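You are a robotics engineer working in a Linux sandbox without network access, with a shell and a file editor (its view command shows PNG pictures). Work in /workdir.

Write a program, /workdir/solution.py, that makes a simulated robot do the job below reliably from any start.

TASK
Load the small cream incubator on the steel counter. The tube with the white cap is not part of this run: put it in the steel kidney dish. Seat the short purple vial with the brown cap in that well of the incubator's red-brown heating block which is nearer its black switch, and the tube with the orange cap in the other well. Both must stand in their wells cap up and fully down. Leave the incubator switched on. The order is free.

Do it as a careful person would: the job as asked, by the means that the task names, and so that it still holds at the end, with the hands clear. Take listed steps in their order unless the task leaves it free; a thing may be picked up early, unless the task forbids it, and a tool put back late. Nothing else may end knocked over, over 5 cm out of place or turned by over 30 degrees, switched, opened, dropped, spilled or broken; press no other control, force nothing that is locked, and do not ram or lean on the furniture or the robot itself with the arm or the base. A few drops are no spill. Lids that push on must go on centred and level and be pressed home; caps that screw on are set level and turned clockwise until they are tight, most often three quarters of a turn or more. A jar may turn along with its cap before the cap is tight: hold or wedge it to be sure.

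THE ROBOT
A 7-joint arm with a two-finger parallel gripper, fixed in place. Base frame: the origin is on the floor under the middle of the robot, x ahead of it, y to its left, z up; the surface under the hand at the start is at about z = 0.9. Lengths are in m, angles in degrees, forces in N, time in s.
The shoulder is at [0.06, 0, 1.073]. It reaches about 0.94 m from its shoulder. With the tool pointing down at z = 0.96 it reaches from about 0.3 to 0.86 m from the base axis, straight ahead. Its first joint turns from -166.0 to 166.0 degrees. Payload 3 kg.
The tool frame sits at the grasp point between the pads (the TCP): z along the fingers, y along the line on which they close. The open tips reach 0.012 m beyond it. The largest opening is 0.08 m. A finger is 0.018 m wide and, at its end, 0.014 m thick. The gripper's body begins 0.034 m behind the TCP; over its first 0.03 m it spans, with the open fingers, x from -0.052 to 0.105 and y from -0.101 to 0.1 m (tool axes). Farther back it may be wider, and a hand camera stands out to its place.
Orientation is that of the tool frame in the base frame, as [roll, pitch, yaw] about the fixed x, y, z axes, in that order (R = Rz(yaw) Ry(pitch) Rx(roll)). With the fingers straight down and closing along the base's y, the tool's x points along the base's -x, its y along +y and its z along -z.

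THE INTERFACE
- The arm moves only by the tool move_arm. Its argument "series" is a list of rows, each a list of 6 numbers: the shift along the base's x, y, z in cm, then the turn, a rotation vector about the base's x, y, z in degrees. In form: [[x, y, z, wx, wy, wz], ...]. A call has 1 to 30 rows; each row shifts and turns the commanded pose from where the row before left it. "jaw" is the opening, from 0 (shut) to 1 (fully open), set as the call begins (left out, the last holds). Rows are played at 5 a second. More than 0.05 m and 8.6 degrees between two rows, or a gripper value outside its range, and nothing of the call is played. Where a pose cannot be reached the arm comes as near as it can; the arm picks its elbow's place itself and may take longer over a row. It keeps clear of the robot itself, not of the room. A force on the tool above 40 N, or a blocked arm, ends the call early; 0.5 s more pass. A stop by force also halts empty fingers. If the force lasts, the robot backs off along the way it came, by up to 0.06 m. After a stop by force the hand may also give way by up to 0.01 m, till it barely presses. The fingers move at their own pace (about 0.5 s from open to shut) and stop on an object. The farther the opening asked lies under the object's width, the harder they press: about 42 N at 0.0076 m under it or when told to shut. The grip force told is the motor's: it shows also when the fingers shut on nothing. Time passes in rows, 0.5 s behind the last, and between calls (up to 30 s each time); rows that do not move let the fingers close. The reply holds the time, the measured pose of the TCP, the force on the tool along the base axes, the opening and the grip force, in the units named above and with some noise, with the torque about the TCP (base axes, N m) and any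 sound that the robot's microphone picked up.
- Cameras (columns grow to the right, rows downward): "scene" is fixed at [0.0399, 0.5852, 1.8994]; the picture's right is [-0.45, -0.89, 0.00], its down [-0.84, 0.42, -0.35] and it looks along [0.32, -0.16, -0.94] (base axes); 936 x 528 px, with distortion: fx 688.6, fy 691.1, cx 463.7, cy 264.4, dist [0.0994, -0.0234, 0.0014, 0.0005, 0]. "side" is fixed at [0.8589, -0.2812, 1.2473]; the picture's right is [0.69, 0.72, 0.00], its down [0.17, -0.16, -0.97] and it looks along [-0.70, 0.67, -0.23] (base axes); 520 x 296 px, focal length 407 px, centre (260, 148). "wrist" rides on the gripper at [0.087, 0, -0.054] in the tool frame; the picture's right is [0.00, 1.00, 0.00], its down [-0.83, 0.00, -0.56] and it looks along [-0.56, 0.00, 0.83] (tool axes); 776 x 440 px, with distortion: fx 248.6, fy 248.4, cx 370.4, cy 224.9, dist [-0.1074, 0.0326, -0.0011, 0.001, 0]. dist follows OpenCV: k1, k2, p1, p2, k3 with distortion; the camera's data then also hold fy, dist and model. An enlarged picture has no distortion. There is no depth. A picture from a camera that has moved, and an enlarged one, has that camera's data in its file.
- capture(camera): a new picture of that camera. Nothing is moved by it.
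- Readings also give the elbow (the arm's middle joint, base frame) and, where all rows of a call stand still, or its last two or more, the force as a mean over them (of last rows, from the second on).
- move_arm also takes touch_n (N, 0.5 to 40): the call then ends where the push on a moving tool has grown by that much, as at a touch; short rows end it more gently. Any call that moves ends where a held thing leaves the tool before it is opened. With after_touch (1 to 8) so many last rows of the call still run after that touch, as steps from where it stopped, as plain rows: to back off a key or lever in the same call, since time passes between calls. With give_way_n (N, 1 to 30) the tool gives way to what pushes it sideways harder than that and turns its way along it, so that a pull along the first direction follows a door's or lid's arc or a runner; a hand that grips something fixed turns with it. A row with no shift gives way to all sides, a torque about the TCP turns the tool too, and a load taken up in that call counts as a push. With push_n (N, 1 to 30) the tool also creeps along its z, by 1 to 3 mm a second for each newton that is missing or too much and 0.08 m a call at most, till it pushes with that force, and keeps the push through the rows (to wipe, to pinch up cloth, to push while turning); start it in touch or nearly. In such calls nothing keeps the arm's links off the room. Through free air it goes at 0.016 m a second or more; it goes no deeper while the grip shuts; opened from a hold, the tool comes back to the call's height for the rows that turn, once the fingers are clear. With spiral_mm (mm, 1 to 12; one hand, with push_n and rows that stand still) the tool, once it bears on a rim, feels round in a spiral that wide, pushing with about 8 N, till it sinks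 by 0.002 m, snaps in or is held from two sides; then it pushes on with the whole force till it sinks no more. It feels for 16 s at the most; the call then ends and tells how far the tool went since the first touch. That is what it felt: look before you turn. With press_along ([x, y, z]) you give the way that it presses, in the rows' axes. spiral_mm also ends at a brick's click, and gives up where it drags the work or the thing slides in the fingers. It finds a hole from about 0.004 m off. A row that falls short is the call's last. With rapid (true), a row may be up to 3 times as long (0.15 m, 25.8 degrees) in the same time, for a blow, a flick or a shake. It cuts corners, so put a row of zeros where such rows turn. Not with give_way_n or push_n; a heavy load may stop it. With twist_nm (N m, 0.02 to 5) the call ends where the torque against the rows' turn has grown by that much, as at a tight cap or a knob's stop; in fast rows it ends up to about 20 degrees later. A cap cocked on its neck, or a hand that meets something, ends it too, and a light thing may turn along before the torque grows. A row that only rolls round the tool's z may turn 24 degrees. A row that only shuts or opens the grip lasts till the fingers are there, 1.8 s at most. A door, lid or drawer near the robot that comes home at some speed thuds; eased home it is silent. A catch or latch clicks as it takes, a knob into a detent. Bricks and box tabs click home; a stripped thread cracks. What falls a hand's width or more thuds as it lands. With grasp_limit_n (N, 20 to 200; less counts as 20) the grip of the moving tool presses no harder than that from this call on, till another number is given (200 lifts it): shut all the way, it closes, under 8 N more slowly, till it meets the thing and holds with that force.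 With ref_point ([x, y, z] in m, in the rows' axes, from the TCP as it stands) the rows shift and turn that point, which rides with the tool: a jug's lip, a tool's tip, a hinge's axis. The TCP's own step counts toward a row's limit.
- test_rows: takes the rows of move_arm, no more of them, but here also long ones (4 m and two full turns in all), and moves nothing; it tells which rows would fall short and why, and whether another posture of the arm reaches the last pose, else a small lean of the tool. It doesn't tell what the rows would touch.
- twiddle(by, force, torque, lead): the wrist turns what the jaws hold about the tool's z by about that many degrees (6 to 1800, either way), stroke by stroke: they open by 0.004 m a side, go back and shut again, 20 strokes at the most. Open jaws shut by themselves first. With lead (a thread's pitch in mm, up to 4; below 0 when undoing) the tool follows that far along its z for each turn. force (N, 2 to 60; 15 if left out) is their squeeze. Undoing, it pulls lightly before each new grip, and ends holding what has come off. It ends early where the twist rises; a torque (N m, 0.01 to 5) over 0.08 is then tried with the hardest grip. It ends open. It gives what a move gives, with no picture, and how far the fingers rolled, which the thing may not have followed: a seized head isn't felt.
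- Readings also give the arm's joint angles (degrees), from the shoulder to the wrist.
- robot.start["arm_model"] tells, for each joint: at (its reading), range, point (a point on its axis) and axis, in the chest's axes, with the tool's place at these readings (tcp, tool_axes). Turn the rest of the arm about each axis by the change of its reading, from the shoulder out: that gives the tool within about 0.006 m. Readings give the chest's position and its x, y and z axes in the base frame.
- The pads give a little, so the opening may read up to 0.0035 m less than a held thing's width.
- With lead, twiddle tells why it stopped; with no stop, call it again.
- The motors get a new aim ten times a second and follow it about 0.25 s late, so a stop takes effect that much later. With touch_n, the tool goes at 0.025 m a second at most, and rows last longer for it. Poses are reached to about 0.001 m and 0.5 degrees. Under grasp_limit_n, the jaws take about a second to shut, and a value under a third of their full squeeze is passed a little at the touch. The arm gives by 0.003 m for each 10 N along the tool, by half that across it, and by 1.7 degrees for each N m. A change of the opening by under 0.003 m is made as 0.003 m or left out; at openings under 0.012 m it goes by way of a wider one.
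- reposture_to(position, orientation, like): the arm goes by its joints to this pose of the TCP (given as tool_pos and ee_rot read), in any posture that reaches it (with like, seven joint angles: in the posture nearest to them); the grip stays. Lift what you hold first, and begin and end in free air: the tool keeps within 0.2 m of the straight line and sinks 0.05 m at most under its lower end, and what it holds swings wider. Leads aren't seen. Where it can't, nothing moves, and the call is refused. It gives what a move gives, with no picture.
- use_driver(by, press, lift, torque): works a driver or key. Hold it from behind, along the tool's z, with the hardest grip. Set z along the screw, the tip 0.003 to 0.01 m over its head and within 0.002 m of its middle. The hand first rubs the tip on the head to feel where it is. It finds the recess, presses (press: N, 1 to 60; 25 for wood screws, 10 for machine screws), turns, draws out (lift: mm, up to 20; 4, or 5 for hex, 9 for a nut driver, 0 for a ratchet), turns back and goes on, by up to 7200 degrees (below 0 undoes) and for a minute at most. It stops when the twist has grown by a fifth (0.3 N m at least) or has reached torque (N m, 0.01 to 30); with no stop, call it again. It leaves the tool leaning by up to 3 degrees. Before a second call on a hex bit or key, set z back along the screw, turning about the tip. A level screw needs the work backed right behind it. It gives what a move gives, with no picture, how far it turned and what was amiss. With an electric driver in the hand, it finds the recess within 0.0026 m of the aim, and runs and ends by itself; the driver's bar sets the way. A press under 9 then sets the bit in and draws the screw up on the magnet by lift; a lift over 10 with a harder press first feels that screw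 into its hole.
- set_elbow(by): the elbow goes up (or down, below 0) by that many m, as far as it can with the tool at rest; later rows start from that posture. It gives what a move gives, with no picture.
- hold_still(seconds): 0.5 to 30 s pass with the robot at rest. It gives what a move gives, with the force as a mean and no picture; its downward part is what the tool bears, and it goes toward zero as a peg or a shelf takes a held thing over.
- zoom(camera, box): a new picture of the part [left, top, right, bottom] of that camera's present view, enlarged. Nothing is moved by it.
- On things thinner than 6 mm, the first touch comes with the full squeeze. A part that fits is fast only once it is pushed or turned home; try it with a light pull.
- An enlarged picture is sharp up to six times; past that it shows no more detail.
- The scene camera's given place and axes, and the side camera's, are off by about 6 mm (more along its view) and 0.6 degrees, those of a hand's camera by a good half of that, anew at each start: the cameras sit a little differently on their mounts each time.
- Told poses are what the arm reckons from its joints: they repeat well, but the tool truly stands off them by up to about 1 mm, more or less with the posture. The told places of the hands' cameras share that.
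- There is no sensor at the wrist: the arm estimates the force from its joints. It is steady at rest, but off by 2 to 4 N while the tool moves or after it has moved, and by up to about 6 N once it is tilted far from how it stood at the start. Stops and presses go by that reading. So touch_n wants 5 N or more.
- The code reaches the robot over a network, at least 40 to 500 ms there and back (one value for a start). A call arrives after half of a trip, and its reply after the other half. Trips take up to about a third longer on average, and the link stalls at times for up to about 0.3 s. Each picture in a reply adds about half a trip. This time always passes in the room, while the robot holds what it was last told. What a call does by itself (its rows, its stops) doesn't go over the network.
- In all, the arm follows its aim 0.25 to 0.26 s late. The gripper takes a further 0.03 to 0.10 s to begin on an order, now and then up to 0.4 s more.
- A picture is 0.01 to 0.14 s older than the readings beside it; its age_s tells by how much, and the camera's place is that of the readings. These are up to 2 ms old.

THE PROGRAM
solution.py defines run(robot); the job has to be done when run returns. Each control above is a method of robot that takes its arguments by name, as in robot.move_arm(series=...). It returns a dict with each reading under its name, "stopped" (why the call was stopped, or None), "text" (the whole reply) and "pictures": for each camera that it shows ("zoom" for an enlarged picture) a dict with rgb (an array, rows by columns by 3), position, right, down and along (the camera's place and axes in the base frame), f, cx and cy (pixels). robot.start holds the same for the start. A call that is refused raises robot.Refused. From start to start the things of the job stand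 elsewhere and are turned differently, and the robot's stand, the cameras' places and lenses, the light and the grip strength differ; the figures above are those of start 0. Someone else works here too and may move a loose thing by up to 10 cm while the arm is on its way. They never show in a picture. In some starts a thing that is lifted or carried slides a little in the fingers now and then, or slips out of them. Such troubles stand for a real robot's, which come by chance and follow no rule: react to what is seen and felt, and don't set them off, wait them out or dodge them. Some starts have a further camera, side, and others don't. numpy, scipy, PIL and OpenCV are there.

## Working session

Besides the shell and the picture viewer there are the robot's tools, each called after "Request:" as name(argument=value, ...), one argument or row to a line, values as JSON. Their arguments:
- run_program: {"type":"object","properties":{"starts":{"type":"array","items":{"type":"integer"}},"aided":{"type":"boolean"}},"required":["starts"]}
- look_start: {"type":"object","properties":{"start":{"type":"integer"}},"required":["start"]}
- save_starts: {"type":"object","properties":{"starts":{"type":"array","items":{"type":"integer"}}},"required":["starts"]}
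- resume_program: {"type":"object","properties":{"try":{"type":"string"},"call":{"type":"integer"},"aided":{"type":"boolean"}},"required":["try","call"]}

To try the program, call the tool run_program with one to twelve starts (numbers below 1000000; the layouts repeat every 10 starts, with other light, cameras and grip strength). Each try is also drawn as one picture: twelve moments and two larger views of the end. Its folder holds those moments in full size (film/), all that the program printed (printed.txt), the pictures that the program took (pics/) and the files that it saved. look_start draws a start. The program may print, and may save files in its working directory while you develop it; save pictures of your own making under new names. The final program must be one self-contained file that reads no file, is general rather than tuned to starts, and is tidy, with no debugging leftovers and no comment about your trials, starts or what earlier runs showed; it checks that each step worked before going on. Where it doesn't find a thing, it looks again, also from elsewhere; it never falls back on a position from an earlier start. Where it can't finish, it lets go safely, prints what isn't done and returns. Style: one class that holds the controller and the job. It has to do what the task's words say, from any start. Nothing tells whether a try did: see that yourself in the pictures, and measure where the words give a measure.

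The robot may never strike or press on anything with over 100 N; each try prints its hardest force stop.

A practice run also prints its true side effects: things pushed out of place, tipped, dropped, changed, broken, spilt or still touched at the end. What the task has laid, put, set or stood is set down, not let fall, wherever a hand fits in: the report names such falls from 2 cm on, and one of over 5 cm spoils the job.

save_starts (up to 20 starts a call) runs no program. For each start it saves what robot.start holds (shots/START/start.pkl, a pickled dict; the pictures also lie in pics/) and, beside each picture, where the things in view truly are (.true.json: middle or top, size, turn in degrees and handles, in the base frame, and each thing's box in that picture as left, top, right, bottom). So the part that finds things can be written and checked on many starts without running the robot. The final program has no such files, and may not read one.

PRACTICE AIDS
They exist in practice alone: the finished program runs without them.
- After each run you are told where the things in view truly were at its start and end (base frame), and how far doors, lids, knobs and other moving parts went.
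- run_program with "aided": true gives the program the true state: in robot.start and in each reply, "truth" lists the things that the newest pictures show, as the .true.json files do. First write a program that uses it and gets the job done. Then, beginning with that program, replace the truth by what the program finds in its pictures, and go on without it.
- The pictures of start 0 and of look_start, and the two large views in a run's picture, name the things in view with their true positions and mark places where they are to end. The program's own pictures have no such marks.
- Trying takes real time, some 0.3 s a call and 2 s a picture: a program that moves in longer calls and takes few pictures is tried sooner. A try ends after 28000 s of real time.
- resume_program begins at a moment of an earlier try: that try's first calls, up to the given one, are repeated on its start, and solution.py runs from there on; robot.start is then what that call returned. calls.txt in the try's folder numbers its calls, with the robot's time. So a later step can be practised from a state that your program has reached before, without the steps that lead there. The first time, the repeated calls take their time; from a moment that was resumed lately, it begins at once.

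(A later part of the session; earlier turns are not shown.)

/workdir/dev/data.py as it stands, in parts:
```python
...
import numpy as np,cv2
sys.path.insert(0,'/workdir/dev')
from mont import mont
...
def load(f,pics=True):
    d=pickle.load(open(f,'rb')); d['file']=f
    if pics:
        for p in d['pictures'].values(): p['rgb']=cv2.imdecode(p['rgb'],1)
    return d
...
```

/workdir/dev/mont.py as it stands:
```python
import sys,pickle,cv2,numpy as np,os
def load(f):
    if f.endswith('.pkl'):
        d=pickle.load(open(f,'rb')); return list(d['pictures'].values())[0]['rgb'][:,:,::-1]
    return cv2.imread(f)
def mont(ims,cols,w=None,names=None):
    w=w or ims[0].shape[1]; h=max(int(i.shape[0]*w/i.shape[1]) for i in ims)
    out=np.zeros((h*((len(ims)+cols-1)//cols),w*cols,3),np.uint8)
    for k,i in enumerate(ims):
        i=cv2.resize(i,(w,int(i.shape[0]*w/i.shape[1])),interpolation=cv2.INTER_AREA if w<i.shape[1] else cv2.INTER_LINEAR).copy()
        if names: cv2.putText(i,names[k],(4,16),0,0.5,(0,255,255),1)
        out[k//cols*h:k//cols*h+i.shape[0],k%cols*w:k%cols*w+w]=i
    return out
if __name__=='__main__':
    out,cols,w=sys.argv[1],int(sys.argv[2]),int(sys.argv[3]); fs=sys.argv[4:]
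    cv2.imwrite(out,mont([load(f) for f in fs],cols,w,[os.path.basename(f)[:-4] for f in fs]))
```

```bash
cd /workdir; cut -c1-220 runs/010_start22/log.txt | grep -v "pic p" | sed -n 1,290p
```

```text
[0] 0.0 > find_bench
[1] 0.0      search 1.72 [0.6  0.37 0.  ]
[1] 0.0 > measure_bench
[3] 6.8 move_arm 19 {} [-22.  -30.1 248.6] [0 0 0] gap 0.0802 q [15, 11, 20, 93, -4, 76, 36]  
[4] 6.8      search 1.89 [ 0.012 -0.006  0.   ]
[6] 9.0 move_arm 4 {} [ 13.8   0.6 203.2] [0 0 0] gap 0.0802 q [17, 22, 20, 85, -8, 74, 38]  
[9] 12.7 move_arm 13 {} [ -4.8  30.4 154.7] [100   0   0] gap 0.0802 q [9, 27, 33, 89, -15, 69, -56]  
[12] 16.3 move_arm 13 {} [-59.  -25.1 167.8] [180  11 -17] gap 0.0802 q [-12, 0, 47, 125, -1, 34, -144]  
[13] 16.3      calib 0.80 [-0.0024  0.0063 -0.0012  0.1477  0.0047 -0.002   0.0005  0.039   0.1993
  0.0543]
[13] 16.3 < measure_bench True
[13] 16.3 < find_bench True
[13] 16.3 > find_dish
[15] 20.9 move_arm 17 {} [-210.2 -306.3  271.2] [150   0   0] gap 0.0802 q [-19, -43, 22, 140, 15, 81, -154]  
[16] 20.9      search 0.81 [-2.18e-01 -3.12e-01  3.48e+02]
[16] 20.9      dish 0.82 [-2.17100e-01 -3.11900e-01  3.49528e+02] [ -0.2159  -0.311  -11.1477]
[16] 20.9 < find_dish True
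[16] 20.9 > find spore test vial
[17] 20.9    short row 9 (row 9: joint 2, 4 at its end (1 is at the shoulder); short by 0.008 m and 2.0 degrees; no clear posture reaches the last pose from here; it does with the tool turned by [-13.0, 4.0, -7.0] degre
[18] 20.9    short row 11 (row 11: joint 2, 4 at its end (1 is at the shoulder); short by 0.008 m and 3.0 degrees; no clear posture reaches the last pose from here; it does with the tool turned by [-13.0, 4.0, -7.0] deg
[19] 20.9    short row 12 (row 12: joint 2, 4 at its end (1 is at the shoulder); short by 0.008 m and 2.0 degrees; no clear posture reaches the last pose from here; it does with the tool turned by [-13.0, 4.0, -7.0] deg
[20] 20.9    short row 12 (row 12: joint 2, 4 at its end (1 is at the shoulder); short by 0.003 m and 3.0 degrees; no clear posture reaches the last pose from here; it does with the tool turned by [-13.0, 4.0, -7.0] deg
[22] 27.0 move_arm 14 {} [-284.5 -322.5  238. ] [ 60   3 -14] gap 0.0802 q [-4, -68, 10, 163, 13, 71, -62]  
[23] 27.0      match white 0.29 foot [-279, -201, 78] az -147 tilt 178 err [-297.1 -206.7  -19.4] t90 0.2s
[23] 27.0      match brown 0.32 foot [-269, -173, 0] az 97 tilt 0 err [ 0.6 -0.3 -1.3] t0 0.2s
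[23] 27.0      match orange 0.00 foot [-249, -109, 8] az -107 tilt 90 err [-10.9 -87.9  -0.8] t90 0.2s
[25] 32.5 move_arm 13 {} [-245.2  -70.3  233.9] [  0  10 -11] gap 0.0802 q [0, -42, 39, 143, 31, 59, 20]  
[26] 32.5      match white 0.57 foot [-277, -60, 9] az 0 tilt 90 err [-253.9  -65.2  -48.6] t90 0.3s
[26] 32.5      match brown 0.51 foot [-269, -173, 0] az -126 tilt 0 err [ 0.2 -0.4 -1.2] t0 0.2s
[26] 32.5      match orange 0.91 foot [-210, -60, 8] az 180 tilt 90 err [-0.5 -0.9 -0.8] t90 0.3s
[28] 37.1 move_arm 10 {} [ -69.4 -155.9  234. ] [ 60   6 -13] gap 0.0802 q [-2, -15, 25, 129, 9, 51, -43]  
[29] 37.1      match white 0.69 foot [16, -36, 56] az 90 tilt 90 err [-1.5 -1.  -0.8] t90 0.4s
[29] 37.1      match brown 0.10 foot [137, -199, 69] az -154 tilt 90 err [383.3 -38.4  41.8] t0 0.2s
[29] 37.1      match orange 0.54 foot [16, 18, 57] az -91 tilt 90 err [264.4  37.1  47.3] t90 0.4s
[31] 43.9 move_arm 18 {} [-270.  -435.4  234.4] [  0  -3 -15] gap 0.0802 q [-8, -63, -4, 162, -5, 66, -10]  
[32] 43.9      match white 0.00 None  0.0s
[32] 43.9      match brown 0.00 None  0.0s
[32] 43.9      match orange 0.00 None  0.0s
[34] 50.8 move_arm 25 {} [-14.  -13.4 281.7] [ 60   8 -12] gap 0.0802 q [18, 6, 16, 100, -2, 60, -25]  
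[35] 50.8      match white 0.73 foot [17, -35, 56] az 90 tilt 90 err [-0.4  0.3 -0.8] t90 0.3s
[35] 50.8      match brown 0.15 foot [23, -31, 20] az 149 tilt 4 err [290.5 142.4  18.7] t0 0.0s
[35] 50.8      match orange 0.62 foot [16, -20, 56] az 90 tilt 90 err [265.7  79.2  47.2] t90 0.3s
[37] 56.3 move_arm 15 {} [ -70.1 -307.4  295.1] [  0   2 -15] gap 0.0802 q [3, -23, 4, 129, 2, 59, 6]  
[38] 56.3      match white 0.24 foot [102, -425, 71] az -1 tilt 90 err [ 124.7 -430.6   13.2] t90 0.3s
[38] 56.3      match brown 0.11 foot [131, -205, 69] az -132 tilt 90 err [383.4 -51.5  41.9] t0 0.2s
[38] 56.3      match orange 0.06 foot [98, -258, 70] az -23 tilt 90 err [ 384.3 -213.7   61.2] t90 0.3s
[40] 61.2 move_arm 12 {} [-283.9 -322.2  238.1] [ 60   3 -15] gap 0.0802 q [17, -68, -5, 163, -6, 69, -45]  
[41] 61.2      match white 0.33 foot [-277, -199, 76] az -119 tilt 177 err [-295.3 -206.   -20.9] t90 0.2s
[41] 61.2      match brown 0.32 foot [-269, -173, 0] az -155 tilt 0 err [ 0.9 -0.5 -1.3] t0 0.2s
[41] 61.2      match orange 0.00 foot [-277, -208, 80] az 7 tilt 178 err [ -27.  -148.    31.1] t90 0.2s
[43] 66.4 move_arm 13 {} [-244.9  -70.5  234.1] [  0  10 -11] gap 0.0802 q [12, -36, 28, 144, 22, 56, 27]  
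[44] 66.4      match white 0.55 foot [-276, -60, 9] az -0 tilt 90 err [-253.4  -65.2  -48.8] t90 0.3s
[44] 66.4      match brown 0.48 foot [-269, -172, 0] az -76 tilt 0 err [ 0.5 -0.1 -1.3] t0 0.2s
[44] 66.4      match orange 0.91 foot [-209, -60, 8] az 180 tilt 90 err [-0.1 -0.8 -0.8] t90 0.3s
[46] 70.9 move_arm 10 {} [ -68.9 -155.   234.8] [ 60   6 -13] gap 0.0802 q [12, -14, 11, 129, 4, 50, -40]  
[47] 70.9      match white 0.67 foot [16, -36, 56] az 90 tilt 90 err [-1.2 -0.7 -0.8] t90 0.4s
[47] 70.9      match brown 0.13 foot [133, -201, 69] az -145 tilt 90 err [380.9 -43.3  42. ] t0 0.3s
[47] 70.9      match orange 0.50 foot [16, 18, 57] az -90 tilt 90 err [264.7  37.8  47.2] t90 0.4s
[49] 77.7 move_arm 18 {} [-270.6 -437.6  233.4] [  0  -4 -15] gap 0.0802 q [-8, -63, -5, 162, -6, 66, -9]  
[50] 77.7      match white 0.00 None  0.0s
[50] 77.7      match brown 0.00 None  0.0s
[50] 77.7      match orange 0.00 None  0.0s
[52] 84.5 move_arm 25 {} [-14.3 -12.  280.4] [ 60   8 -13] gap 0.0802 q [19, 6, 16, 100, -2, 60, -25]  
[53] 84.5      match white 0.72 foot [17, -35, 57] az 90 tilt 90 err [-0.4  0.2 -0.5] t90 0.4s
[53] 84.5      match brown 0.15 foot [19, -29, 20] az -170 tilt 1 err [287.9 142.9  18.8] t0 0.1s
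[53] 84.5      match orange 0.61 foot [16, -20, 56] az 89 tilt 90 err [266.   79.3  47.1] t90 0.4s
[55] 90.7 move_arm 16 {} [ -70.8 -309.   294.6] [  0   2 -15] gap 0.0802 q [3, -23, 3, 129, 2, 59, 5]  
[56] 90.7      match white 0.23 foot [103, -425, 71] az -1 tilt 90 err [ 125.6 -430.8   13.2] t90 0.3s
[56] 90.7      match brown 0.10 foot [134, -203, 69] az -139 tilt 90 err [383.7 -47.3  42. ] t0 0.2s
[56] 90.7      match orange 0.06 foot [94, -300, 70] az 21 tilt 90 err [ 380.4 -226.3   61.1] t90 0.3s
[56] 90.7 < find False
[56] 90.7 > deliver counterweight tube
[56] 90.7 > find counterweight tube
[58] 96.8 move_arm 16 {} [ -2.7 -15.2 214.2] [  0   8 -13] gap 0.0802 q [14, 9, 20, 106, -4, 51, 36]  
[59] 96.8      match white 0.92 foot [16, -35, 57] az 90 tilt 90 err [-1.7  0.  -0.6] t90 0.3s
[59] 96.8      match brown 0.05 foot [22, 28, 20] az 60 tilt 2 err [291.8 201.2  18.8] t0 0.0s
[59] 96.8      match orange 0.78 foot [16, 31, 57] az -90 tilt 90 err [264.9  50.3  47.3] t90 0.3s
[59] 96.8 < find True
[59] 96.8 > pick counterweight tube
[60] 100.0 move_arm 2 {'jaw': 0.45} [ -2.7 -15.7 214.5] [  0   8 -13] gap 0.0357 q [14, 9, 20, 106, -4, 51, 36]  
[62] 103.6 move_arm 14 {} [ 15.4   5.6 116.2] [91  0  0] gap 0.0357 q [10, 28, 28, 91, -14, 64, -49]  
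[62] 103.6 > spot counterweight tube
[63] 103.6      match white 0.85 foot [16, -35, 57] az 90 tilt 90 err [-1.5 -0.2 -0.6] t90 0.2s
[63] 103.6 < spot True
[64] 104.8 move_arm 1 {} [ 15.9   4.2 116.5] [90  0  0] gap 0.0357 q [10, 28, 28, 91, -14, 64, -48]  
[65] 107.6 move_arm 3 {'touch_n': 8} [15.   5.1 62.2] [91  0  0] gap 0.0357 q [11, 31, 27, 94, -16, 58, -48]  
[66] 108.8 move_arm 2 {'jaw': 0.0} [15.   5.1 62.2] [91  0  0] gap 0.0156 q [11, 31, 27, 94, -16, 58, -48]  
[67] 109.8 move_arm 2 {} [15.3  5.  82.5] [91  0  0] gap 0.0156 q [11, 30, 27, 94, -15, 60, -48]  
[67] 109.8 < pick True
[67] 109.8 > see_grip counterweight tube
[68] 109.8      match white 0.57 foot [15, -36, 77] az 91 tilt 90 err [-1.6 -0.3 -0.1] t90 0.3s
[68] 109.8 < see_grip None
[68] 109.8 > put_in_dish
[70] 115.1 move_arm 20 {} [-215.9 -312.7   72.4] [-10   0   0] gap 0.0156 q [-6, -30, 18, 163, 12, 46, 11]  
[70] 115.1 > see_grip counterweight tube
[71] 115.1      match white 0.58 foot [-256, -305, 67] az -10 tilt 91 err [-2.1  0.9 -0.3] t90 0.3s
[71] 115.1 < see_grip None
[71] 115.1 > spot_dish
[72] 115.1      dish 0.65 [-2.169000e-01 -3.120000e-01  3.488242e+02] [ -0.2159  -0.311  -11.1477]
[72] 115.1 < spot_dish True
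[73] 116.7 move_arm 1 {} [-216.2 -312.3   72.4] [-11   0   0] gap 0.0156 q [-6, -30, 17, 164, 12, 46, 11]  
[74] 119.9 move_arm 4 {'touch_n': 6} [-215.8 -312.4   18. ] [-10   0   0] gap 0.0156 q [-6, -21, 19, 166, 12, 34, 12] stopped in row 4: the force on the tool changed by as much a 
[75] 121.4 move_arm 2 {'jaw': 0.245} [-216.1 -312.8   18.2] [-10   0   0] gap 0.0194 q [-6, -21, 19, 166, 12, 34, 12]  
[76] 122.6 move_arm 3 {} [-216.8 -313.1   72.6] [-10   0   0] gap 0.0194 q [-6, -30, 17, 164, 12, 46, 11]  
[76] 122.6 < put_in_dish True
[76] 122.6 > find counterweight tube
[78] 124.6 move_arm 6 {} [-241.  -317.6  171.5] [  0   3 -14] gap 0.0194 q [0, -55, 10, 168, 12, 53, 1]  
[79] 124.6      match white 0.92 foot [-255, -306, 12] az -11 tilt 90 err [-0.8 -0.1 -0.6] t90 0.2s
[79] 124.6      match brown 0.00 foot [-302, -232, 94] az -20 tilt 179 err [-31.8 -59.4  41.2] t0 0.0s
[79] 124.6      match orange 0.18 foot [-268, -319, 50] az 154 tilt 90 err [ -55.  -241.3   41.2] t90 0.3s
[79] 124.6 < find True
[79] 124.6 < deliver True
[79] 124.6 > display_lit
[81] 130.7 move_arm 20 {} [ -6.4 -18.4 165.1] [0 0 0] gap 0.0194 q [5, 20, 32, 96, -12, 67, 40]  
[82] 130.7 < display_lit False
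[83] 132.1 move_arm 2 {'jaw': 0.0} [ -6.4 -18.4 164.9] [0 0 0] gap 0.0 q [5, 20, 32, 96, -12, 67, 40]  
[85] 135.3 move_arm 12 {} [-17.4  50.7  87.1] [90  0  0] gap 0.0 q [3, 35, 44, 92, -26, 64, -37]  
[86] 136.1 move_arm 1 {} [-18.9  49.7  82.9] [90  0  0] gap 0.0 q [3, 35, 44, 93, -27, 63, -36]  
[87] 137.8 move_arm 2 {'touch_n': 12} [-16.8  49.7  70.4] [90  0  0] gap 0.0 q [2, 36, 45, 93, -28, 62, -35] stopped in row 2: the force on the tool changed by as much a click
[88] 138.8 move_arm 2 {} [-18.3  49.2  99.3] [90  0  0] gap 0.0 q [1, 34, 46, 92, -26, 65, -36]  
[88] 138.8 > display_lit
[90] 140.4 move_arm 4 {} [-33.1   9.4 165.3] [90  0  0] gap 0.0 q [-6, 24, 50, 97, -19, 68, -42]  
[91] 140.4 < display_lit True
[91] 140.4 > deliver spore test vial
[91] 140.4 > find spore test vial
[93] 146.3 move_arm 23 {} [-283.1 -321.5  236.8] [ 60   3 -15] gap 0.0 q [-2, -68, 9, 163, 11, 70, -60]  
[94] 146.3      match white 0.82 foot [-255, -307, 13] az -10 tilt 90 err [-0.3 -0.6 -0.7] t90 0.3s
[94] 146.3      match brown 0.30 foot [-269, -173, 0] az -153 tilt 0 err [ 0.8 -0.5 -1.1] t0 0.2s
[94] 146.3      match orange 0.00 foot [-183, -318, 18] az -170 tilt 66 err [  29.8 -264.8   24.7] t90 0.3s
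[96] 151.6 move_arm 13 {} [-245.3  -69.8  234.2] [  0  10 -11] gap 0.0 q [-1, -42, 39, 143, 32, 60, 20]  
[97] 151.6      match white 0.55 foot [-276, -60, 8] az -0 tilt 90 err [-21.3 253.   -4.9] t90 0.3s
[97] 151.6      match brown 0.51 foot [-269, -173, 0] az -90 tilt 0 err [ 0.5 -0.4 -1.2] t0 0.2s
[97] 151.6      match orange 0.92 foot [-209, -60, 9] az 180 tilt 90 err [-0.1 -1.  -0.8] t90 0.2s
[99] 155.8 move_arm 10 {} [ -69.5 -155.6  234.3] [ 60   6 -13] gap 0.0 q [-4, -15, 26, 129, 10, 50, -43]  
[100] 155.8      match white 0.42 foot [0, -30, 47] az 107 tilt 67 err [204.4 319.1  49.9] t90 0.2s
[100] 155.8      match brown 0.10 foot [142, -216, 69] az 166 tilt 90 err [386.2 -37.7  41.9] t0 0.2s
[100] 155.8      match orange 0.26 foot [11, 36, 57] az -89 tilt 90 err [260.5  55.8  47.2] t90 0.2s
[102] 162.1 move_arm 18 {} [-270.8 -436.7  233.1] [  0  -3 -15] gap 0.0 q [-8, -63, -5, 162, -5, 66, -9]  
[103] 162.1      match white 0.93 foot [-255, -308, 12] az -10 tilt 90 err [-0.8 -1.4 -0.7] t90 0.4s
[103] 162.1      match brown 0.00 None  0.0s
[103] 162.1      match orange 0.08 foot [-117, -329, 42] az -104 tilt 0 err [ 132.6 -269.3   72.8] t90 0.3s
[105] 169.6 move_arm 25 {} [-13.7 -11.3 281.3] [ 60   8 -12] gap 0.0 q [19, 6, 16, 99, -2, 60, -25]  
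[106] 169.6      match white 0.53 foot [37, 68, 8] az 176 tilt 90 err [211.8 384.4  -4.9] t90 0.3s
[106] 169.6      match brown 0.14 foot [26, -33, 20] az 130 tilt 5 err [294.2 140.9  18.8] t0 0.1s
[106] 169.6      match orange 0.41 foot [34, 73, 8] az -174 tilt 90 err [243.  128.5  -0.7] t90 0.4s
[108] 175.6 move_arm 16 {} [ -70.7 -307.3  294.6] [  0   2 -15] gap 0.0 q [3, -23, 4, 129, 2, 59, 6]  
[109] 175.6      match white 0.26 foot [94, -415, 70] az 11 tilt 90 err [348.3 -93.4  57.2] t90 0.3s
[109] 175.6      match brown 0.10 foot [132, -204, 69] az -133 tilt 90 err [383.5 -50.7  41.9] t0 0.2s
[109] 175.6      match orange 0.06 foot [94, -300, 70] az 21 tilt 90 err [ 380.4 -226.4   61.2] t90 0.3s
[111] 180.7 move_arm 12 {} [-284.  -322.8  238.2] [ 60   3 -15] gap 0.0 q [17, -67, -6, 163, -6, 70, -44]  
[112] 180.7      match white 0.82 foot [-254, -307, 12] az -10 tilt 90 err [ 0.3 -0.5 -0.7] t90 0.4s
[112] 180.7      match brown 0.30 foot [-268, -172, 0] az -165 tilt 0 err [ 1.2 -0.1 -1.3] t0 0.2s
[112] 180.7      match orange 0.00 foot [-228, -273, 50] az -120 tilt 90 err [   1.2 -248.2   41.2] t90 0.3s
[114] 186.3 move_arm 13 {} [-246.   -70.1  234.5] [  0  10 -11] gap 0.0 q [13, -36, 28, 144, 22, 56, 28]  
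[115] 186.3      match white 0.56 foot [-276, -60, 8] az -0 tilt 90 err [-21.4 253.1  -4.8] t90 0.3s
[115] 186.3      match brown 0.48 foot [-269, -173, 0] az -65 tilt 0 err [ 0.4 -0.5 -1.2] t0 0.2s
[115] 186.3      match orange 0.91 foot [-209, -60, 9] az 180 tilt 90 err [-0.2 -1.  -0.7] t90 0.3s
[117] 190.8 move_arm 10 {} [ -69.  -155.9  232.5] [ 60   6 -13] gap 0.0 q [12, -14, 11, 129, 4, 50, -39]  
[118] 190.8      match white 0.42 foot [0, -30, 48] az 104 tilt 71 err [205.6 320.   48.3] t90 0.3s
[118] 190.8      match brown 0.09 foot [138, -204, 69] az -146 tilt 90 err [385.6 -46.4  42. ] t0 0.2s
[118] 190.8      match orange 0.29 foot [11, 33, 56] az -89 tilt 90 err [260.9  52.7  47.4] t90 0.5s
[120] 197.4 move_arm 18 {} [-269.7 -436.3  233.7] [  0  -3 -15] gap 0.0 q [-8, -63, -4, 162, -4, 66, -10]  
[121] 197.4      match white 0.94 foot [-255, -308, 13] az -10 tilt 90 err [-1.1 -1.6 -0.6] t90 0.4s
[121] 197.4      match brown 0.00 None  0.0s
[121] 197.4      match orange 0.07 foot [-122, -322, 40] az -1 tilt 63 err [ 162.5 -262.9   48.5] t90 0.4s
[123] 205.1 move_arm 25 {} [-16.3 -13.9 280.5] [ 60   8 -13] gap 0.0 q [18, 5, 17, 101, -2, 59, -25]  
[124] 205.1      match white 0.52 foot [33, 67, 9] az 173 tilt 90 err [208.6 384.8  -4.7] t90 0.3s
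[124] 205.1      match brown 0.14 foot [27, -32, 20] az 137 tilt 6 err [294.2 142.   18.8] t0 0.1s
[124] 205.1      match orange 0.37 foot [34, 73, 8] az -178 tilt 90 err [243.1 131.1  -0.8] t90 0.3s
[126] 211.0 move_arm 15 {} [ -70.9 -308.4  296.1] [  0   2 -15] gap 0.0 q [2, -23, 4, 129, 2, 60, 6]  
[127] 211.0      match white 0.28 foot [104, -437, 71] az 10 tilt 90 err [ 358.1 -116.8   57.3] t90 0.3s
[127] 211.0      match brown 0.11 foot [138, -201, 69] az -142 tilt 90 err [387.4 -44.7  41.9] t0 0.2s
[127] 211.0      match orange 0.06 foot [93, -257, 70] az -16 tilt 90 err [ 380.9 -208.6   61.2] t90 0.4s
[127] 211.0 < find False
[127] 211.0 < deliver False
[127] 211.0 > deliver cell fluid tube
[127] 211.0 > find cell fluid tube
[129] 217.1 move_arm 16 {} [-262.2  -87.7  166.6] [  0  11 -11] gap 0.0 q [20, -36, 24, 155, 21, 45, 28]  
[130] 217.1      match white 0.55 foot [-278, -60, 9] az -0 tilt 90 err [-22.9 253.3  -4.6] t90 0.3s
[130] 217.1      match brown 0.00 foot [-270, -171, 7] az 155 tilt 90 err [-24.   12.3 -20.1] t0 0.2s
[130] 217.1      match orange 0.94 foot [-210, -60, 8] az 180 tilt 90 err [-1.  -0.7 -0.8] t90 0.2s
[130] 217.1 < find True
[130] 217.1 > pick cell fluid tube
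[132] 224.5 move_arm 27 {} [-264.4  -61.8   71.4] [180   0 -45] gap 0.0 q [8, -25, 44, 161, -65, 20, -67]  
[133] 225.7 move_arm 2 {'jaw': 0.45} [-264.5  -61.7   71.5] [180   0 -45] gap 0.0361 q [8, -25, 44, 161, -65, 20, -67]  
[133] 225.7 > spot cell fluid tube
[134] 225.7      match orange 0.96 foot [-210, -61, 8] az 180 tilt 90 err [-0.3 -0.8 -0.8] t90 0.3s
[134] 225.7 < spot True
[135] 227.0 move_arm 1 {} [-264.   -60.4   71.6] [180   0 -45] gap 0.0361 q [8, -24, 44, 161, -65, 20, -67]  
[136] 229.8 move_arm 3 {'touch_n': 8} [-263.3  -60.    16.5] [180   0 -45] gap 0.0361 q [-4, -13, 58, 157, -86, 25, -45]  
[137] 231.0 move_arm 2 {'jaw': 0.0} [-263.3  -60.1   16.5] [180   0 -45] gap 0.016 q [-4, -13, 58, 157, -86, 25, -46]  
[138] 232.0 move_arm 2 {} [-263.6  -59.6   36.5] [180   0 -45] gap 0.016 q [-1, -18, 54, 158, -78, 22, -53]  
[138] 232.0 < pick True
[138] 232.0 > see_grip cell fluid tube
[139] 232.0      match orange 0.73 foot [-209, -61, 29] az 180 tilt 90 err [-0.  -1.  -0.6] t90 0.3s
[139] 232.0 < see_grip None
[139] 232.0 > put_in_well
[141] 239.5 move_arm 30 {} [ 16.5 -36.5 116.5] [ 50  35 -29] gap 0.016 q [-21, 21, 56, 127, 33, -2, -57]  
[141] 239.5 > see_grip cell fluid tube
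[142] 239.5      match orange 0.67 foot [22, -30, 62] az -166 tilt 1 err [-1.4  2.8 -1.5] t1 0.4s
[142] 239.5 < see_grip None
[143] 240.9 move_arm 1 {} [ 16.2 -36.  116.2] [ 50  35 -29] gap 0.016 q [-21, 21, 56, 127, 33, -2, -57]  
[144] 243.6 move_arm 3 {'touch_n': 6} [ 15.9 -36.3  74.4] [ 50  34 -29] gap 0.016 q [-18, 28, 54, 127, 31, -8, -58] stopped in row 3: the force on the tool changed by as much a 
[145] 244.6 move_arm 2 {'jaw': 0.4} [ 15.9 -36.3  74.3] [ 50  34 -29] gap 0.0319 q [-18, 28, 54, 127, 31, -8, -58]  
[146] 245.8 move_arm 3 {} [ 15.3 -36.9 129. ] [ 50  34 -29] gap 0.0319 q [-21, 19, 57, 127, 33, 0, -55]  
[146] 245.8 < put_in_well True
[146] 245.8 > find cell fluid tube
[148] 247.8 move_arm 6 {} [ -6.1 -38.1 186.9] [ 60   8 -13] gap 0.0319 q [2, 8, 31, 112, -6, 46, -25]  
[149] 247.8      match white 0.31 foot [28, -24, 56] az -136 tilt 90 err [214.5 261.6  43.3] t90 0.3s
[149] 247.8      match brown 0.08 foot [18, -31, 20] az -76 tilt 3 err [287.7 140.3  18.8] t0 0.1s
[149] 247.8      match orange 0.83 foot [18, -33, 20] az 22 tilt 3 err [-2.3 -0.2 -1.2] t0 0.3s
[149] 247.8 < find True
[149] 247.8 < deliver True
[149] 247.8 > deliver counterweight tube
[149] 247.8 > find counterweight tube
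[151] 253.9 move_arm 19 {} [-248.3 -308.6  169.3] [ 60   2 -15] gap 0.0319 q [3, -57, 9, 169, 10, 53, -56]  
[152] 253.9      match white 0.88 foot [-255, -307, 13] az -10 tilt 90 err [-0.5 -0.2 -0.8] t90 0.3s
[152] 253.9      match brown 0.00 foot [-280, -215, 52] az 167 tilt 180 err [-10.2 -42.8  -1.5] t0 0.2s
[152] 253.9      match orange 0.00 foot [-218, -304, 12] az -144 tilt 53 err [-265.7 -291.1  -24.9] t0 0.3s
[152] 253.9 < find True
[152] 253.9 < deliver True
[152] 253.9 > display_lit
[154] 260.4 move_arm 20 {} [-18.9   6.6 165.8] [60  0  0] gap 0.0319 q [8, 21, 32, 94, -12, 68, -18]  
[155] 260.4 < display_lit True
[155] 260.4 > deliver spore test vial
[155] 260.4 > find spore test vial
[157] 265.9 move_arm 22 {} [-284.3 -323.1  238.4] [ 60   3 -15] gap 0.0319 q [1, -68, 6, 163, 8, 70, -58]  
[158] 265.9      match white 0.80 foot [-254, -307, 13] az -10 tilt 90 err [-0.1 -0.5 -0.8] t90 0.3s
[158] 265.9      match brown 0.30 foot [-269, -173, 0] az -127 tilt 0 err [ 0.9 -0.3 -1.2] t0 0.2s
[158] 265.9      match orange 0.00 foot [-210, -314, 15] az -155 tilt 55 err [-261.6 -295.7  -23.5] t0 0.3s
[160] 271.4 move_arm 13 {} [-244.2  -69.3  234.3] [  0  10 -11] gap 0.0319 q [-2, -42, 40, 143, 32, 60, 20]  
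[161] 271.4      match white 0.31 foot [-10, 7, 51] az 136 tilt 67 err [178.3 345.6  53.2] t90 0.2s
[161] 271.4      match brown 0.49 foot [-269, -173, 0] az -117 tilt 0 err [ 0.1 -0.2 -1.3] t0 0.2s
[161] 271.4      match orange 0.10 foot [-39, 38, 60] az 8 tilt 0 err [-60.4  70.6  38.8] t0 0.2s
[163] 275.6 move_arm 10 {} [ -69.5 -155.   233.9] [ 60   6 -13] gap 0.0319 q [-4, -15, 26, 129, 10, 51, -43]  
[164] 275.6      match white 0.36 foot [31, -17, 48] az 161 tilt 0 err [245.7 296.4  74.8] t90 0.3s
[164] 275.6      match brown 0.10 foot [137, -206, 69] az -152 tilt 90 err [384.1 -45.6  41.9] t0 0.2s
[164] 275.6      match orange 0.69 foot [19, -34, 20] az 42 tilt 2 err [-1.9 -0.9 -1.1] t0 0.3s
[166] 282.2 move_arm 18 {} [-270.7 -436.9  233.5] [  0  -3 -15] gap 0.0319 q [-8, -63, -4, 162, -5, 66, -9]  
[167] 282.2      match white 0.93 foot [-255, -308, 13] az -10 tilt 90 err [-1.  -1.6 -0.6] t90 0.3s
[167] 282.2      match brown 0.00 None  0.0s
[167] 282.2      match orange 0.10 foot [-116, -329, 42] az -86 tilt 0 err [-137.8 -297.4   20.7] t0 0.3s
[169] 289.6 move_arm 25 {} [-14.5 -12.5 281.2] [ 60   8 -12] gap 0.0319 q [18, 6, 16, 100, -2, 60, -25]  
[170] 289.6      match white 0.29 foot [22, -30, 57] az -141 tilt 90 err [205.8 258.   43.4] t90 0.3s
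[170] 289.6      match brown 0.07 foot [22, -28, 20] az -66 tilt 4 err [292.3 142.8  18.8] t0 0.1s
[170] 289.6      match orange 0.75 foot [15, -33, 20] az 6 tilt 6 err [-3.  -0.3 -1.4] t0 0.3s
[172] 295.4 move_arm 16 {} [ -71.2 -307.2  295.5] [  0   2 -15] gap 0.0319 q [3, -23, 4, 129, 2, 59, 6]  
[173] 295.4      match white 0.27 foot [104, -446, 70] az 20 tilt 90 err [ 356.8 -119.1   57.3] t90 0.3s
[173] 295.4      match brown 0.12 foot [129, -195, 69] az -132 tilt 90 err [381.4 -42.1  41.8] t0 0.2s
[173] 295.4      match orange 0.06 foot [93, -300, 71] az 21 tilt 90 err [ 108.9 -253.8    9.3] t0 0.3s
[175] 300.7 move_arm 12 {} [-283.1 -322.   237.2] [ 60   3 -15] gap 0.0319 q [17, -67, -6, 163, -6, 69, -44]  
[176] 300.7      match white 0.84 foot [-254, -307, 13] az -10 tilt 90 err [ 0.2 -0.7 -0.7] t90 0.3s
[176] 300.7      match brown 0.32 foot [-269, -173, 0] az 66 tilt 0 err [ 1.  -0.6 -1.1] t0 0.3s
[176] 300.7      match orange 0.00 foot [-275, -336, 77] az 36 tilt 151 err [-281.7 -292.1  -18.8] t0 0.3s
[178] 306.3 move_arm 13 {} [-244.9  -69.3  235.3] [  0  10 -11] gap 0.0319 q [13, -36, 28, 144, 22, 55, 28]  
[179] 306.3      match white 0.32 foot [-13, 31, 68] az 169 tilt 90 err [162.7 352.6  55.1] t90 0.2s
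[179] 306.3      match brown 0.50 foot [-269, -173, 0] az -87 tilt 0 err [ 0.4 -0.3 -1.3] t0 0.2s
[179] 306.3      match orange 0.13 foot [-45, 22, 92] az 109 tilt 134 err [-76.3  81.2   3.1] t0 0.3s
[181] 310.7 move_arm 10 {} [ -69.3 -155.4  232.9] [ 60   6 -14] gap 0.0319 q [12, -14, 11, 129, 4, 50, -39]  
[182] 310.7      match white 0.38 foot [29, -19, 48] az 166 tilt 0 err [244.  294.1  75. ] t90 0.3s
[182] 310.7      match brown 0.11 foot [138, -221, 69] az 158 tilt 90 err [383.9 -39.2  41.8] t0 0.2s
[182] 310.7      match orange 0.63 foot [19, -35, 20] az 51 tilt 3 err [-2.  -1.5 -1.2] t0 0.3s
[184] 317.2 move_arm 18 {} [-269.7 -436.9  233.4] [  0  -3 -15] gap 0.0319 q [-9, -63, -4, 162, -4, 66, -10]  
[185] 317.2      match white 0.93 foot [-255, -308, 12] az -10 tilt 90 err [-0.7 -1.5 -0.8] t90 0.3s
[185] 317.2      match brown 0.00 None  0.0s
[185] 317.2      match orange 0.07 foot [-119, -324, 42] az -142 tilt 0 err [-141.3 -291.7   20.8] t0 0.3s
[187] 324.7 move_arm 25 {} [-15.9 -13.  280.3] [ 60   8 -13] gap 0.0319 q [17, 5, 17, 100, -2, 59, -25]  
[188] 324.7      match white 0.32 foot [31, 66, 9] az 163 tilt 90 err [207.7 391.4  -4.7] t90 0.3s
[188] 324.7      match brown 0.06 foot [23, -30, 20] az -118 tilt 2 err [291.7 141.9  18.8] t0 0.1s
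[188] 324.7      match orange 0.76 foot [17, -31, 20] az -12 tilt 4 err [-1.9  0.7 -1.3] t0 0.3s
[190] 330.4 move_arm 15 {} [ -70.8 -307.1  295.1] [  0   2 -15] gap 0.0319 q [2, -23, 5, 129, 2, 59, 6]  
[191] 330.4      match white 0.26 foot [95, -413, 70] az 10 tilt 90 err [349.1 -92.9  57.1] t90 0.5s
[191] 330.4      match brown 0.13 foot [136, -202, 69] az -147 tilt 90 err [383.8 -43.8  42.1] t0 0.4s
[191] 330.4      match orange 0.05 foot [94, -300, 71] az 22 tilt 90 err [ 108.9 -253.3    9.2] t0 0.3s
[191] 330.4 < find False
[191] 330.4 < deliver False
[191] 330.4 > deliver cell fluid tube
[191] 330.4 > find cell fluid tube
[193] 336.4 move_arm 15 {} [  0.  -51.7 188.2] [  0   7 -13] gap 0.0319 q [11, 8, 19, 112, -3, 47, 32]  
[194] 336.4      match white 0.27 foot [14, -35, 56] az 36 tilt 90 err [260.9 301.9  43.3] t90 0.3s
[194] 336.4      match brown 0.10 foot [21, -31, 20] az -170 tilt 4 err [289.3 141.1  18.8] t0 0.1s
[194] 336.4      match orange 0.82 foot [15, -32, 20] az 2 tilt 5 err [-3.4  0.7 -1.2] t0 0.3s
[194] 336.4 < find True
[194] 336.4 < deliver True
[196] 340.4 move_arm 9 {} [-131.3 -100.   284.6] [0 0 0] gap 0.0319 q [12, -13, 19, 115, 4, 76, 29]  
```

```bash
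cd /workdir; grep -n "pic p" runs/010_start22/log.txt | head -12; cat > dev/mv.py <<'EOF'
import sys; sys.path.insert(0,'/workdir/dev')
from data import *
run=sys.argv[1]; ims=[]
for n in sys.argv[2:]:
    d=load(f'/workdir/runs/{run}/p{int(n):03d}.pkl'); p=list(d['pictures'].values())[0]
    im=cv2.cvtColor(p['rgb'],cv2.COLOR_RGB2BGR); im=cv2.resize(im,(776,440)); cv2.putText(im,f"{n} {d['tag']}",(5,18),0,.6,(0,255,0),2); ims.append(im)
if len(ims)%2 and len(ims)>1: ims.append(np.zeros_like(ims[0]))
cv2.imwrite('/workdir/v/a.png',np.vstack([np.hstack(ims[i:i+2]) for i in range(0,len(ims),2)]))
EOF
python dev/mv.py 010_start22 7 8
```

```text
2:[1] 0.0    pic p001 capture find_bench
6:[4] 6.8    pic p002 zoom measure_bench
9:[7] 9.0    pic p003 zoom measure_bench
11:[10] 12.7    pic p004 zoom measure_bench
13:[13] 16.3    pic p005 zoom measure_bench
20:[16] 20.9    pic p006 zoom find_dish
30:[23] 27.0    pic p007 zoom find spore test vial
35:[26] 32.5    pic p008 zoom find spore test vial
40:[29] 37.1    pic p009 zoom find spore test vial
45:[32] 43.9    pic p010 zoom find spore test vial
50:[35] 50.8    pic p011 zoom find spore test vial
55:[38] 56.3    pic p012 zoom find spore test vial
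```

View /workdir/v/a.png

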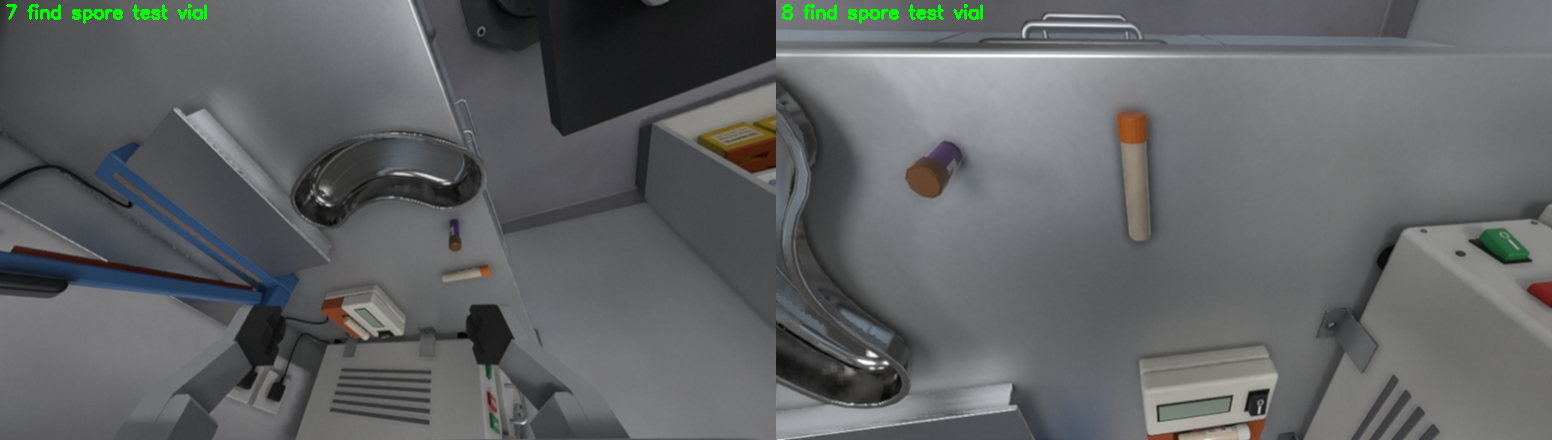

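```bash
cd /workdir; cat runs/010_start23/printed.txt; grep -E "^\[[0-9]+\] [0-9.]+ (>|<)|block|stopped in|forearm|thud" runs/010_start23/log.txt | grep -v -E "see_grip|spot|changed by as much" | cut -c1-200 | head -120
```

```text
Setback: stopped in row 5: the arm was blocked; the commanded pose is now the measured one.
Setback: stopped in row 5: the arm was blocked; the commanded pose is now the measured one.
Setback: stopped in row 2: the arm was blocked (forearm on something outside); the commanded pose is now the measured one.
Setback: stopped in row 5: the arm was blocked; the commanded pose is now the measured one.
Setback: stopped in row 5: the arm was blocked (forearm on something outside); the commanded pose is now the measured one.
Setback: stopped in row 2: the arm was blocked; the commanded pose is now the measured one.
Setback: the fingers met something above the tube with the orange cap.
Setback: stopped in row 3: the force on the tool passed its limit at 40 N (the readings are from after the stop); the commanded pose is now the measured one.
Setback: stopped in row 3: the force on the tool passed its limit at 44 N (the readings are from after the stop); the commanded pose is now the measured one.
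{'the white-capped tube is in the dish': True, 'the incubator is on': True, 'the vial is in its well': np.True_, 'the orange-capped tube is in its well': np.True_}
[0] 0.0 > find_bench
[1] 0.0 > measure_bench
[13] 19.1 < measure_bench True
[13] 19.1 < find_bench True
[13] 19.1 > find_dish
[19] 28.1 < find_dish True
[19] 28.1 > find spore test vial
[56] 98.3 < find False
[56] 98.3 > deliver counterweight tube
[56] 98.3 > find counterweight tube
[59] 104.2 < find True
[59] 104.2 > pick counterweight tube
[70] 121.8 < pick True
[71] 121.8 > put_in_dish
[79] 136.9 < put_in_dish True
[79] 136.9 > find counterweight tube
[82] 140.3 < find True
[82] 140.3 < deliver True
[82] 140.3 > display_lit
[85] 147.8 < display_lit False
[88] 151.3 move_arm 5 {} [-27.2  20.9 113.2] [90  0  0] gap 0.0 q [-104, -58, 102, 85, 58, 82, -93] stopped in row 5: the arm was blocked; the commanded pose is 
[89] 152.8 > display_lit
[92] 153.9 < display_lit False
[95] 157.0 move_arm 5 {} [-26.2  19.8 113.8] [90  0  0] gap 0.0 q [-104, -58, 103, 85, 56, 82, -93] stopped in row 5: the arm was blocked; the commanded pose is 
[96] 158.0 move_arm 4 {} [-26.   19.9 115. ] [90  0  0] gap 0.0 q [-104, -58, 102, 85, 56, 82, -93] stopped in row 2: the arm was blocked (forearm on something  
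[96] 158.0 > display_lit
[99] 159.4 < display_lit False
[102] 162.6 move_arm 5 {} [-28.9  21.4 112.9] [90  0  0] gap 0.0 q [-104, -57, 103, 86, 56, 82, -93] stopped in row 5: the arm was blocked; the commanded pose is 
[103] 164.1 > display_lit
[106] 165.2 < display_lit False
[109] 168.3 move_arm 5 {} [-25.   20.7 112.7] [89  0  0] gap 0.0 q [-105, -57, 104, 85, 55, 81, -92] stopped in row 5: the arm was blocked (forearm on something  
[110] 169.3 move_arm 4 {} [-24.7  20.4 112.5] [89  0  0] gap 0.0 q [-105, -57, 104, 85, 55, 81, -92] stopped in row 2: the arm was blocked; the commanded pose is 
[110] 169.3 > display_lit
[113] 170.8 < display_lit False
[113] 170.8 > deliver spore test vial
[113] 170.8 > find spore test vial
[149] 243.4 < find False
[149] 243.4 < deliver False
[149] 243.4 > deliver cell fluid tube
[149] 243.4 > find cell fluid tube
[161] 265.4 < find True
[161] 265.4 > pick cell fluid tube
[168] 280.7 > find cell fluid tube
[171] 285.2 < find True
[171] 285.2 > pick cell fluid tube
[178] 297.8 < pick True
[179] 297.8 > put_in_well
[179] 297.8 < put_in_well False
[179] 297.8 > set_aside
[186] 307.1 < set_aside None
[186] 307.1 > find cell fluid tube
[189] 310.6 < find True
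[189] 310.6 > pick cell fluid tube
[197] 324.1 < pick True
[198] 324.1 > put_in_well
[198] 324.1 < put_in_well False
[198] 324.1 > set_aside
[205] 332.9 < set_aside None
[205] 332.9 > find cell fluid tube
[208] 335.0 < find True
[208] 335.0 > pick cell fluid tube
[216] 346.7 < pick True
[217] 346.7 > put_in_well
[217] 346.7 < put_in_well False
[217] 346.7 > set_aside
[224] 355.5 < set_aside None
[224] 355.5 > find cell fluid tube
[227] 357.6 < find True
[227] 357.6 > pick cell fluid tube
[235] 369.0 < pick True
[236] 369.0 > put_in_well
[236] 369.0 < put_in_well False
[236] 369.0 > set_aside
[243] 377.8 < set_aside None
[243] 377.8 > find cell fluid tube
[246] 379.9 < find True
[246] 379.9 > pick cell fluid tube
[254] 391.5 < pick True
[255] 391.5 > put_in_well
[255] 391.5 < put_in_well False
[255] 391.5 > set_aside
[262] 400.2 < set_aside None
[262] 400.2 > find cell fluid tube
[265] 402.4 < find True
[265] 402.4 > pick cell fluid tube
[273] 413.6 < pick True
[274] 413.6 > put_in_well
[274] 413.6 < put_in_well False
[274] 413.6 > set_aside
[281] 422.2 < set_aside None
[281] 422.2 > find cell fluid tube
[284] 424.3 < find True
[284] 424.3 > pick cell fluid tube
[292] 435.7 < pick True
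[293] 435.7 > put_in_well
[293] 435.7 < put_in_well False
[293] 435.7 > set_aside
[300] 444.9 < set_aside None
[300] 444.9 > find cell fluid tube
[303] 447.0 < find True
[303] 447.0 > pick cell fluid tube
[311] 458.3 < pick True
[312] 458.3 > put_in_well
[312] 458.3 < put_in_well False
[312] 458.3 > set_aside
[319] 466.9 < set_aside None
[319] 466.9 > find cell fluid tube
[322] 469.0 < find True
[322] 469.0 > pick cell fluid tube
[330] 480.1 < pick True
[331] 480.1 > put_in_well
[331] 480.1 < put_in_well False
[331] 480.1 > set_aside
[336] 486.2 move_arm 3 {'touch_n': 6} [-190.8  -60.5   14.3] [1 0 0] gap 0.0157 q [17, 7, 8, 136, -1, 37, 25] stopped in row 3: the force on the tool passed its limit at  
[338] 487.1 > put_in_well
[338] 487.1 < put_in_well False
[338] 487.1 > set_aside
[345] 495.9 < set_aside None
[345] 495.9 > find cell fluid tube
[348] 498.0 < find True
```

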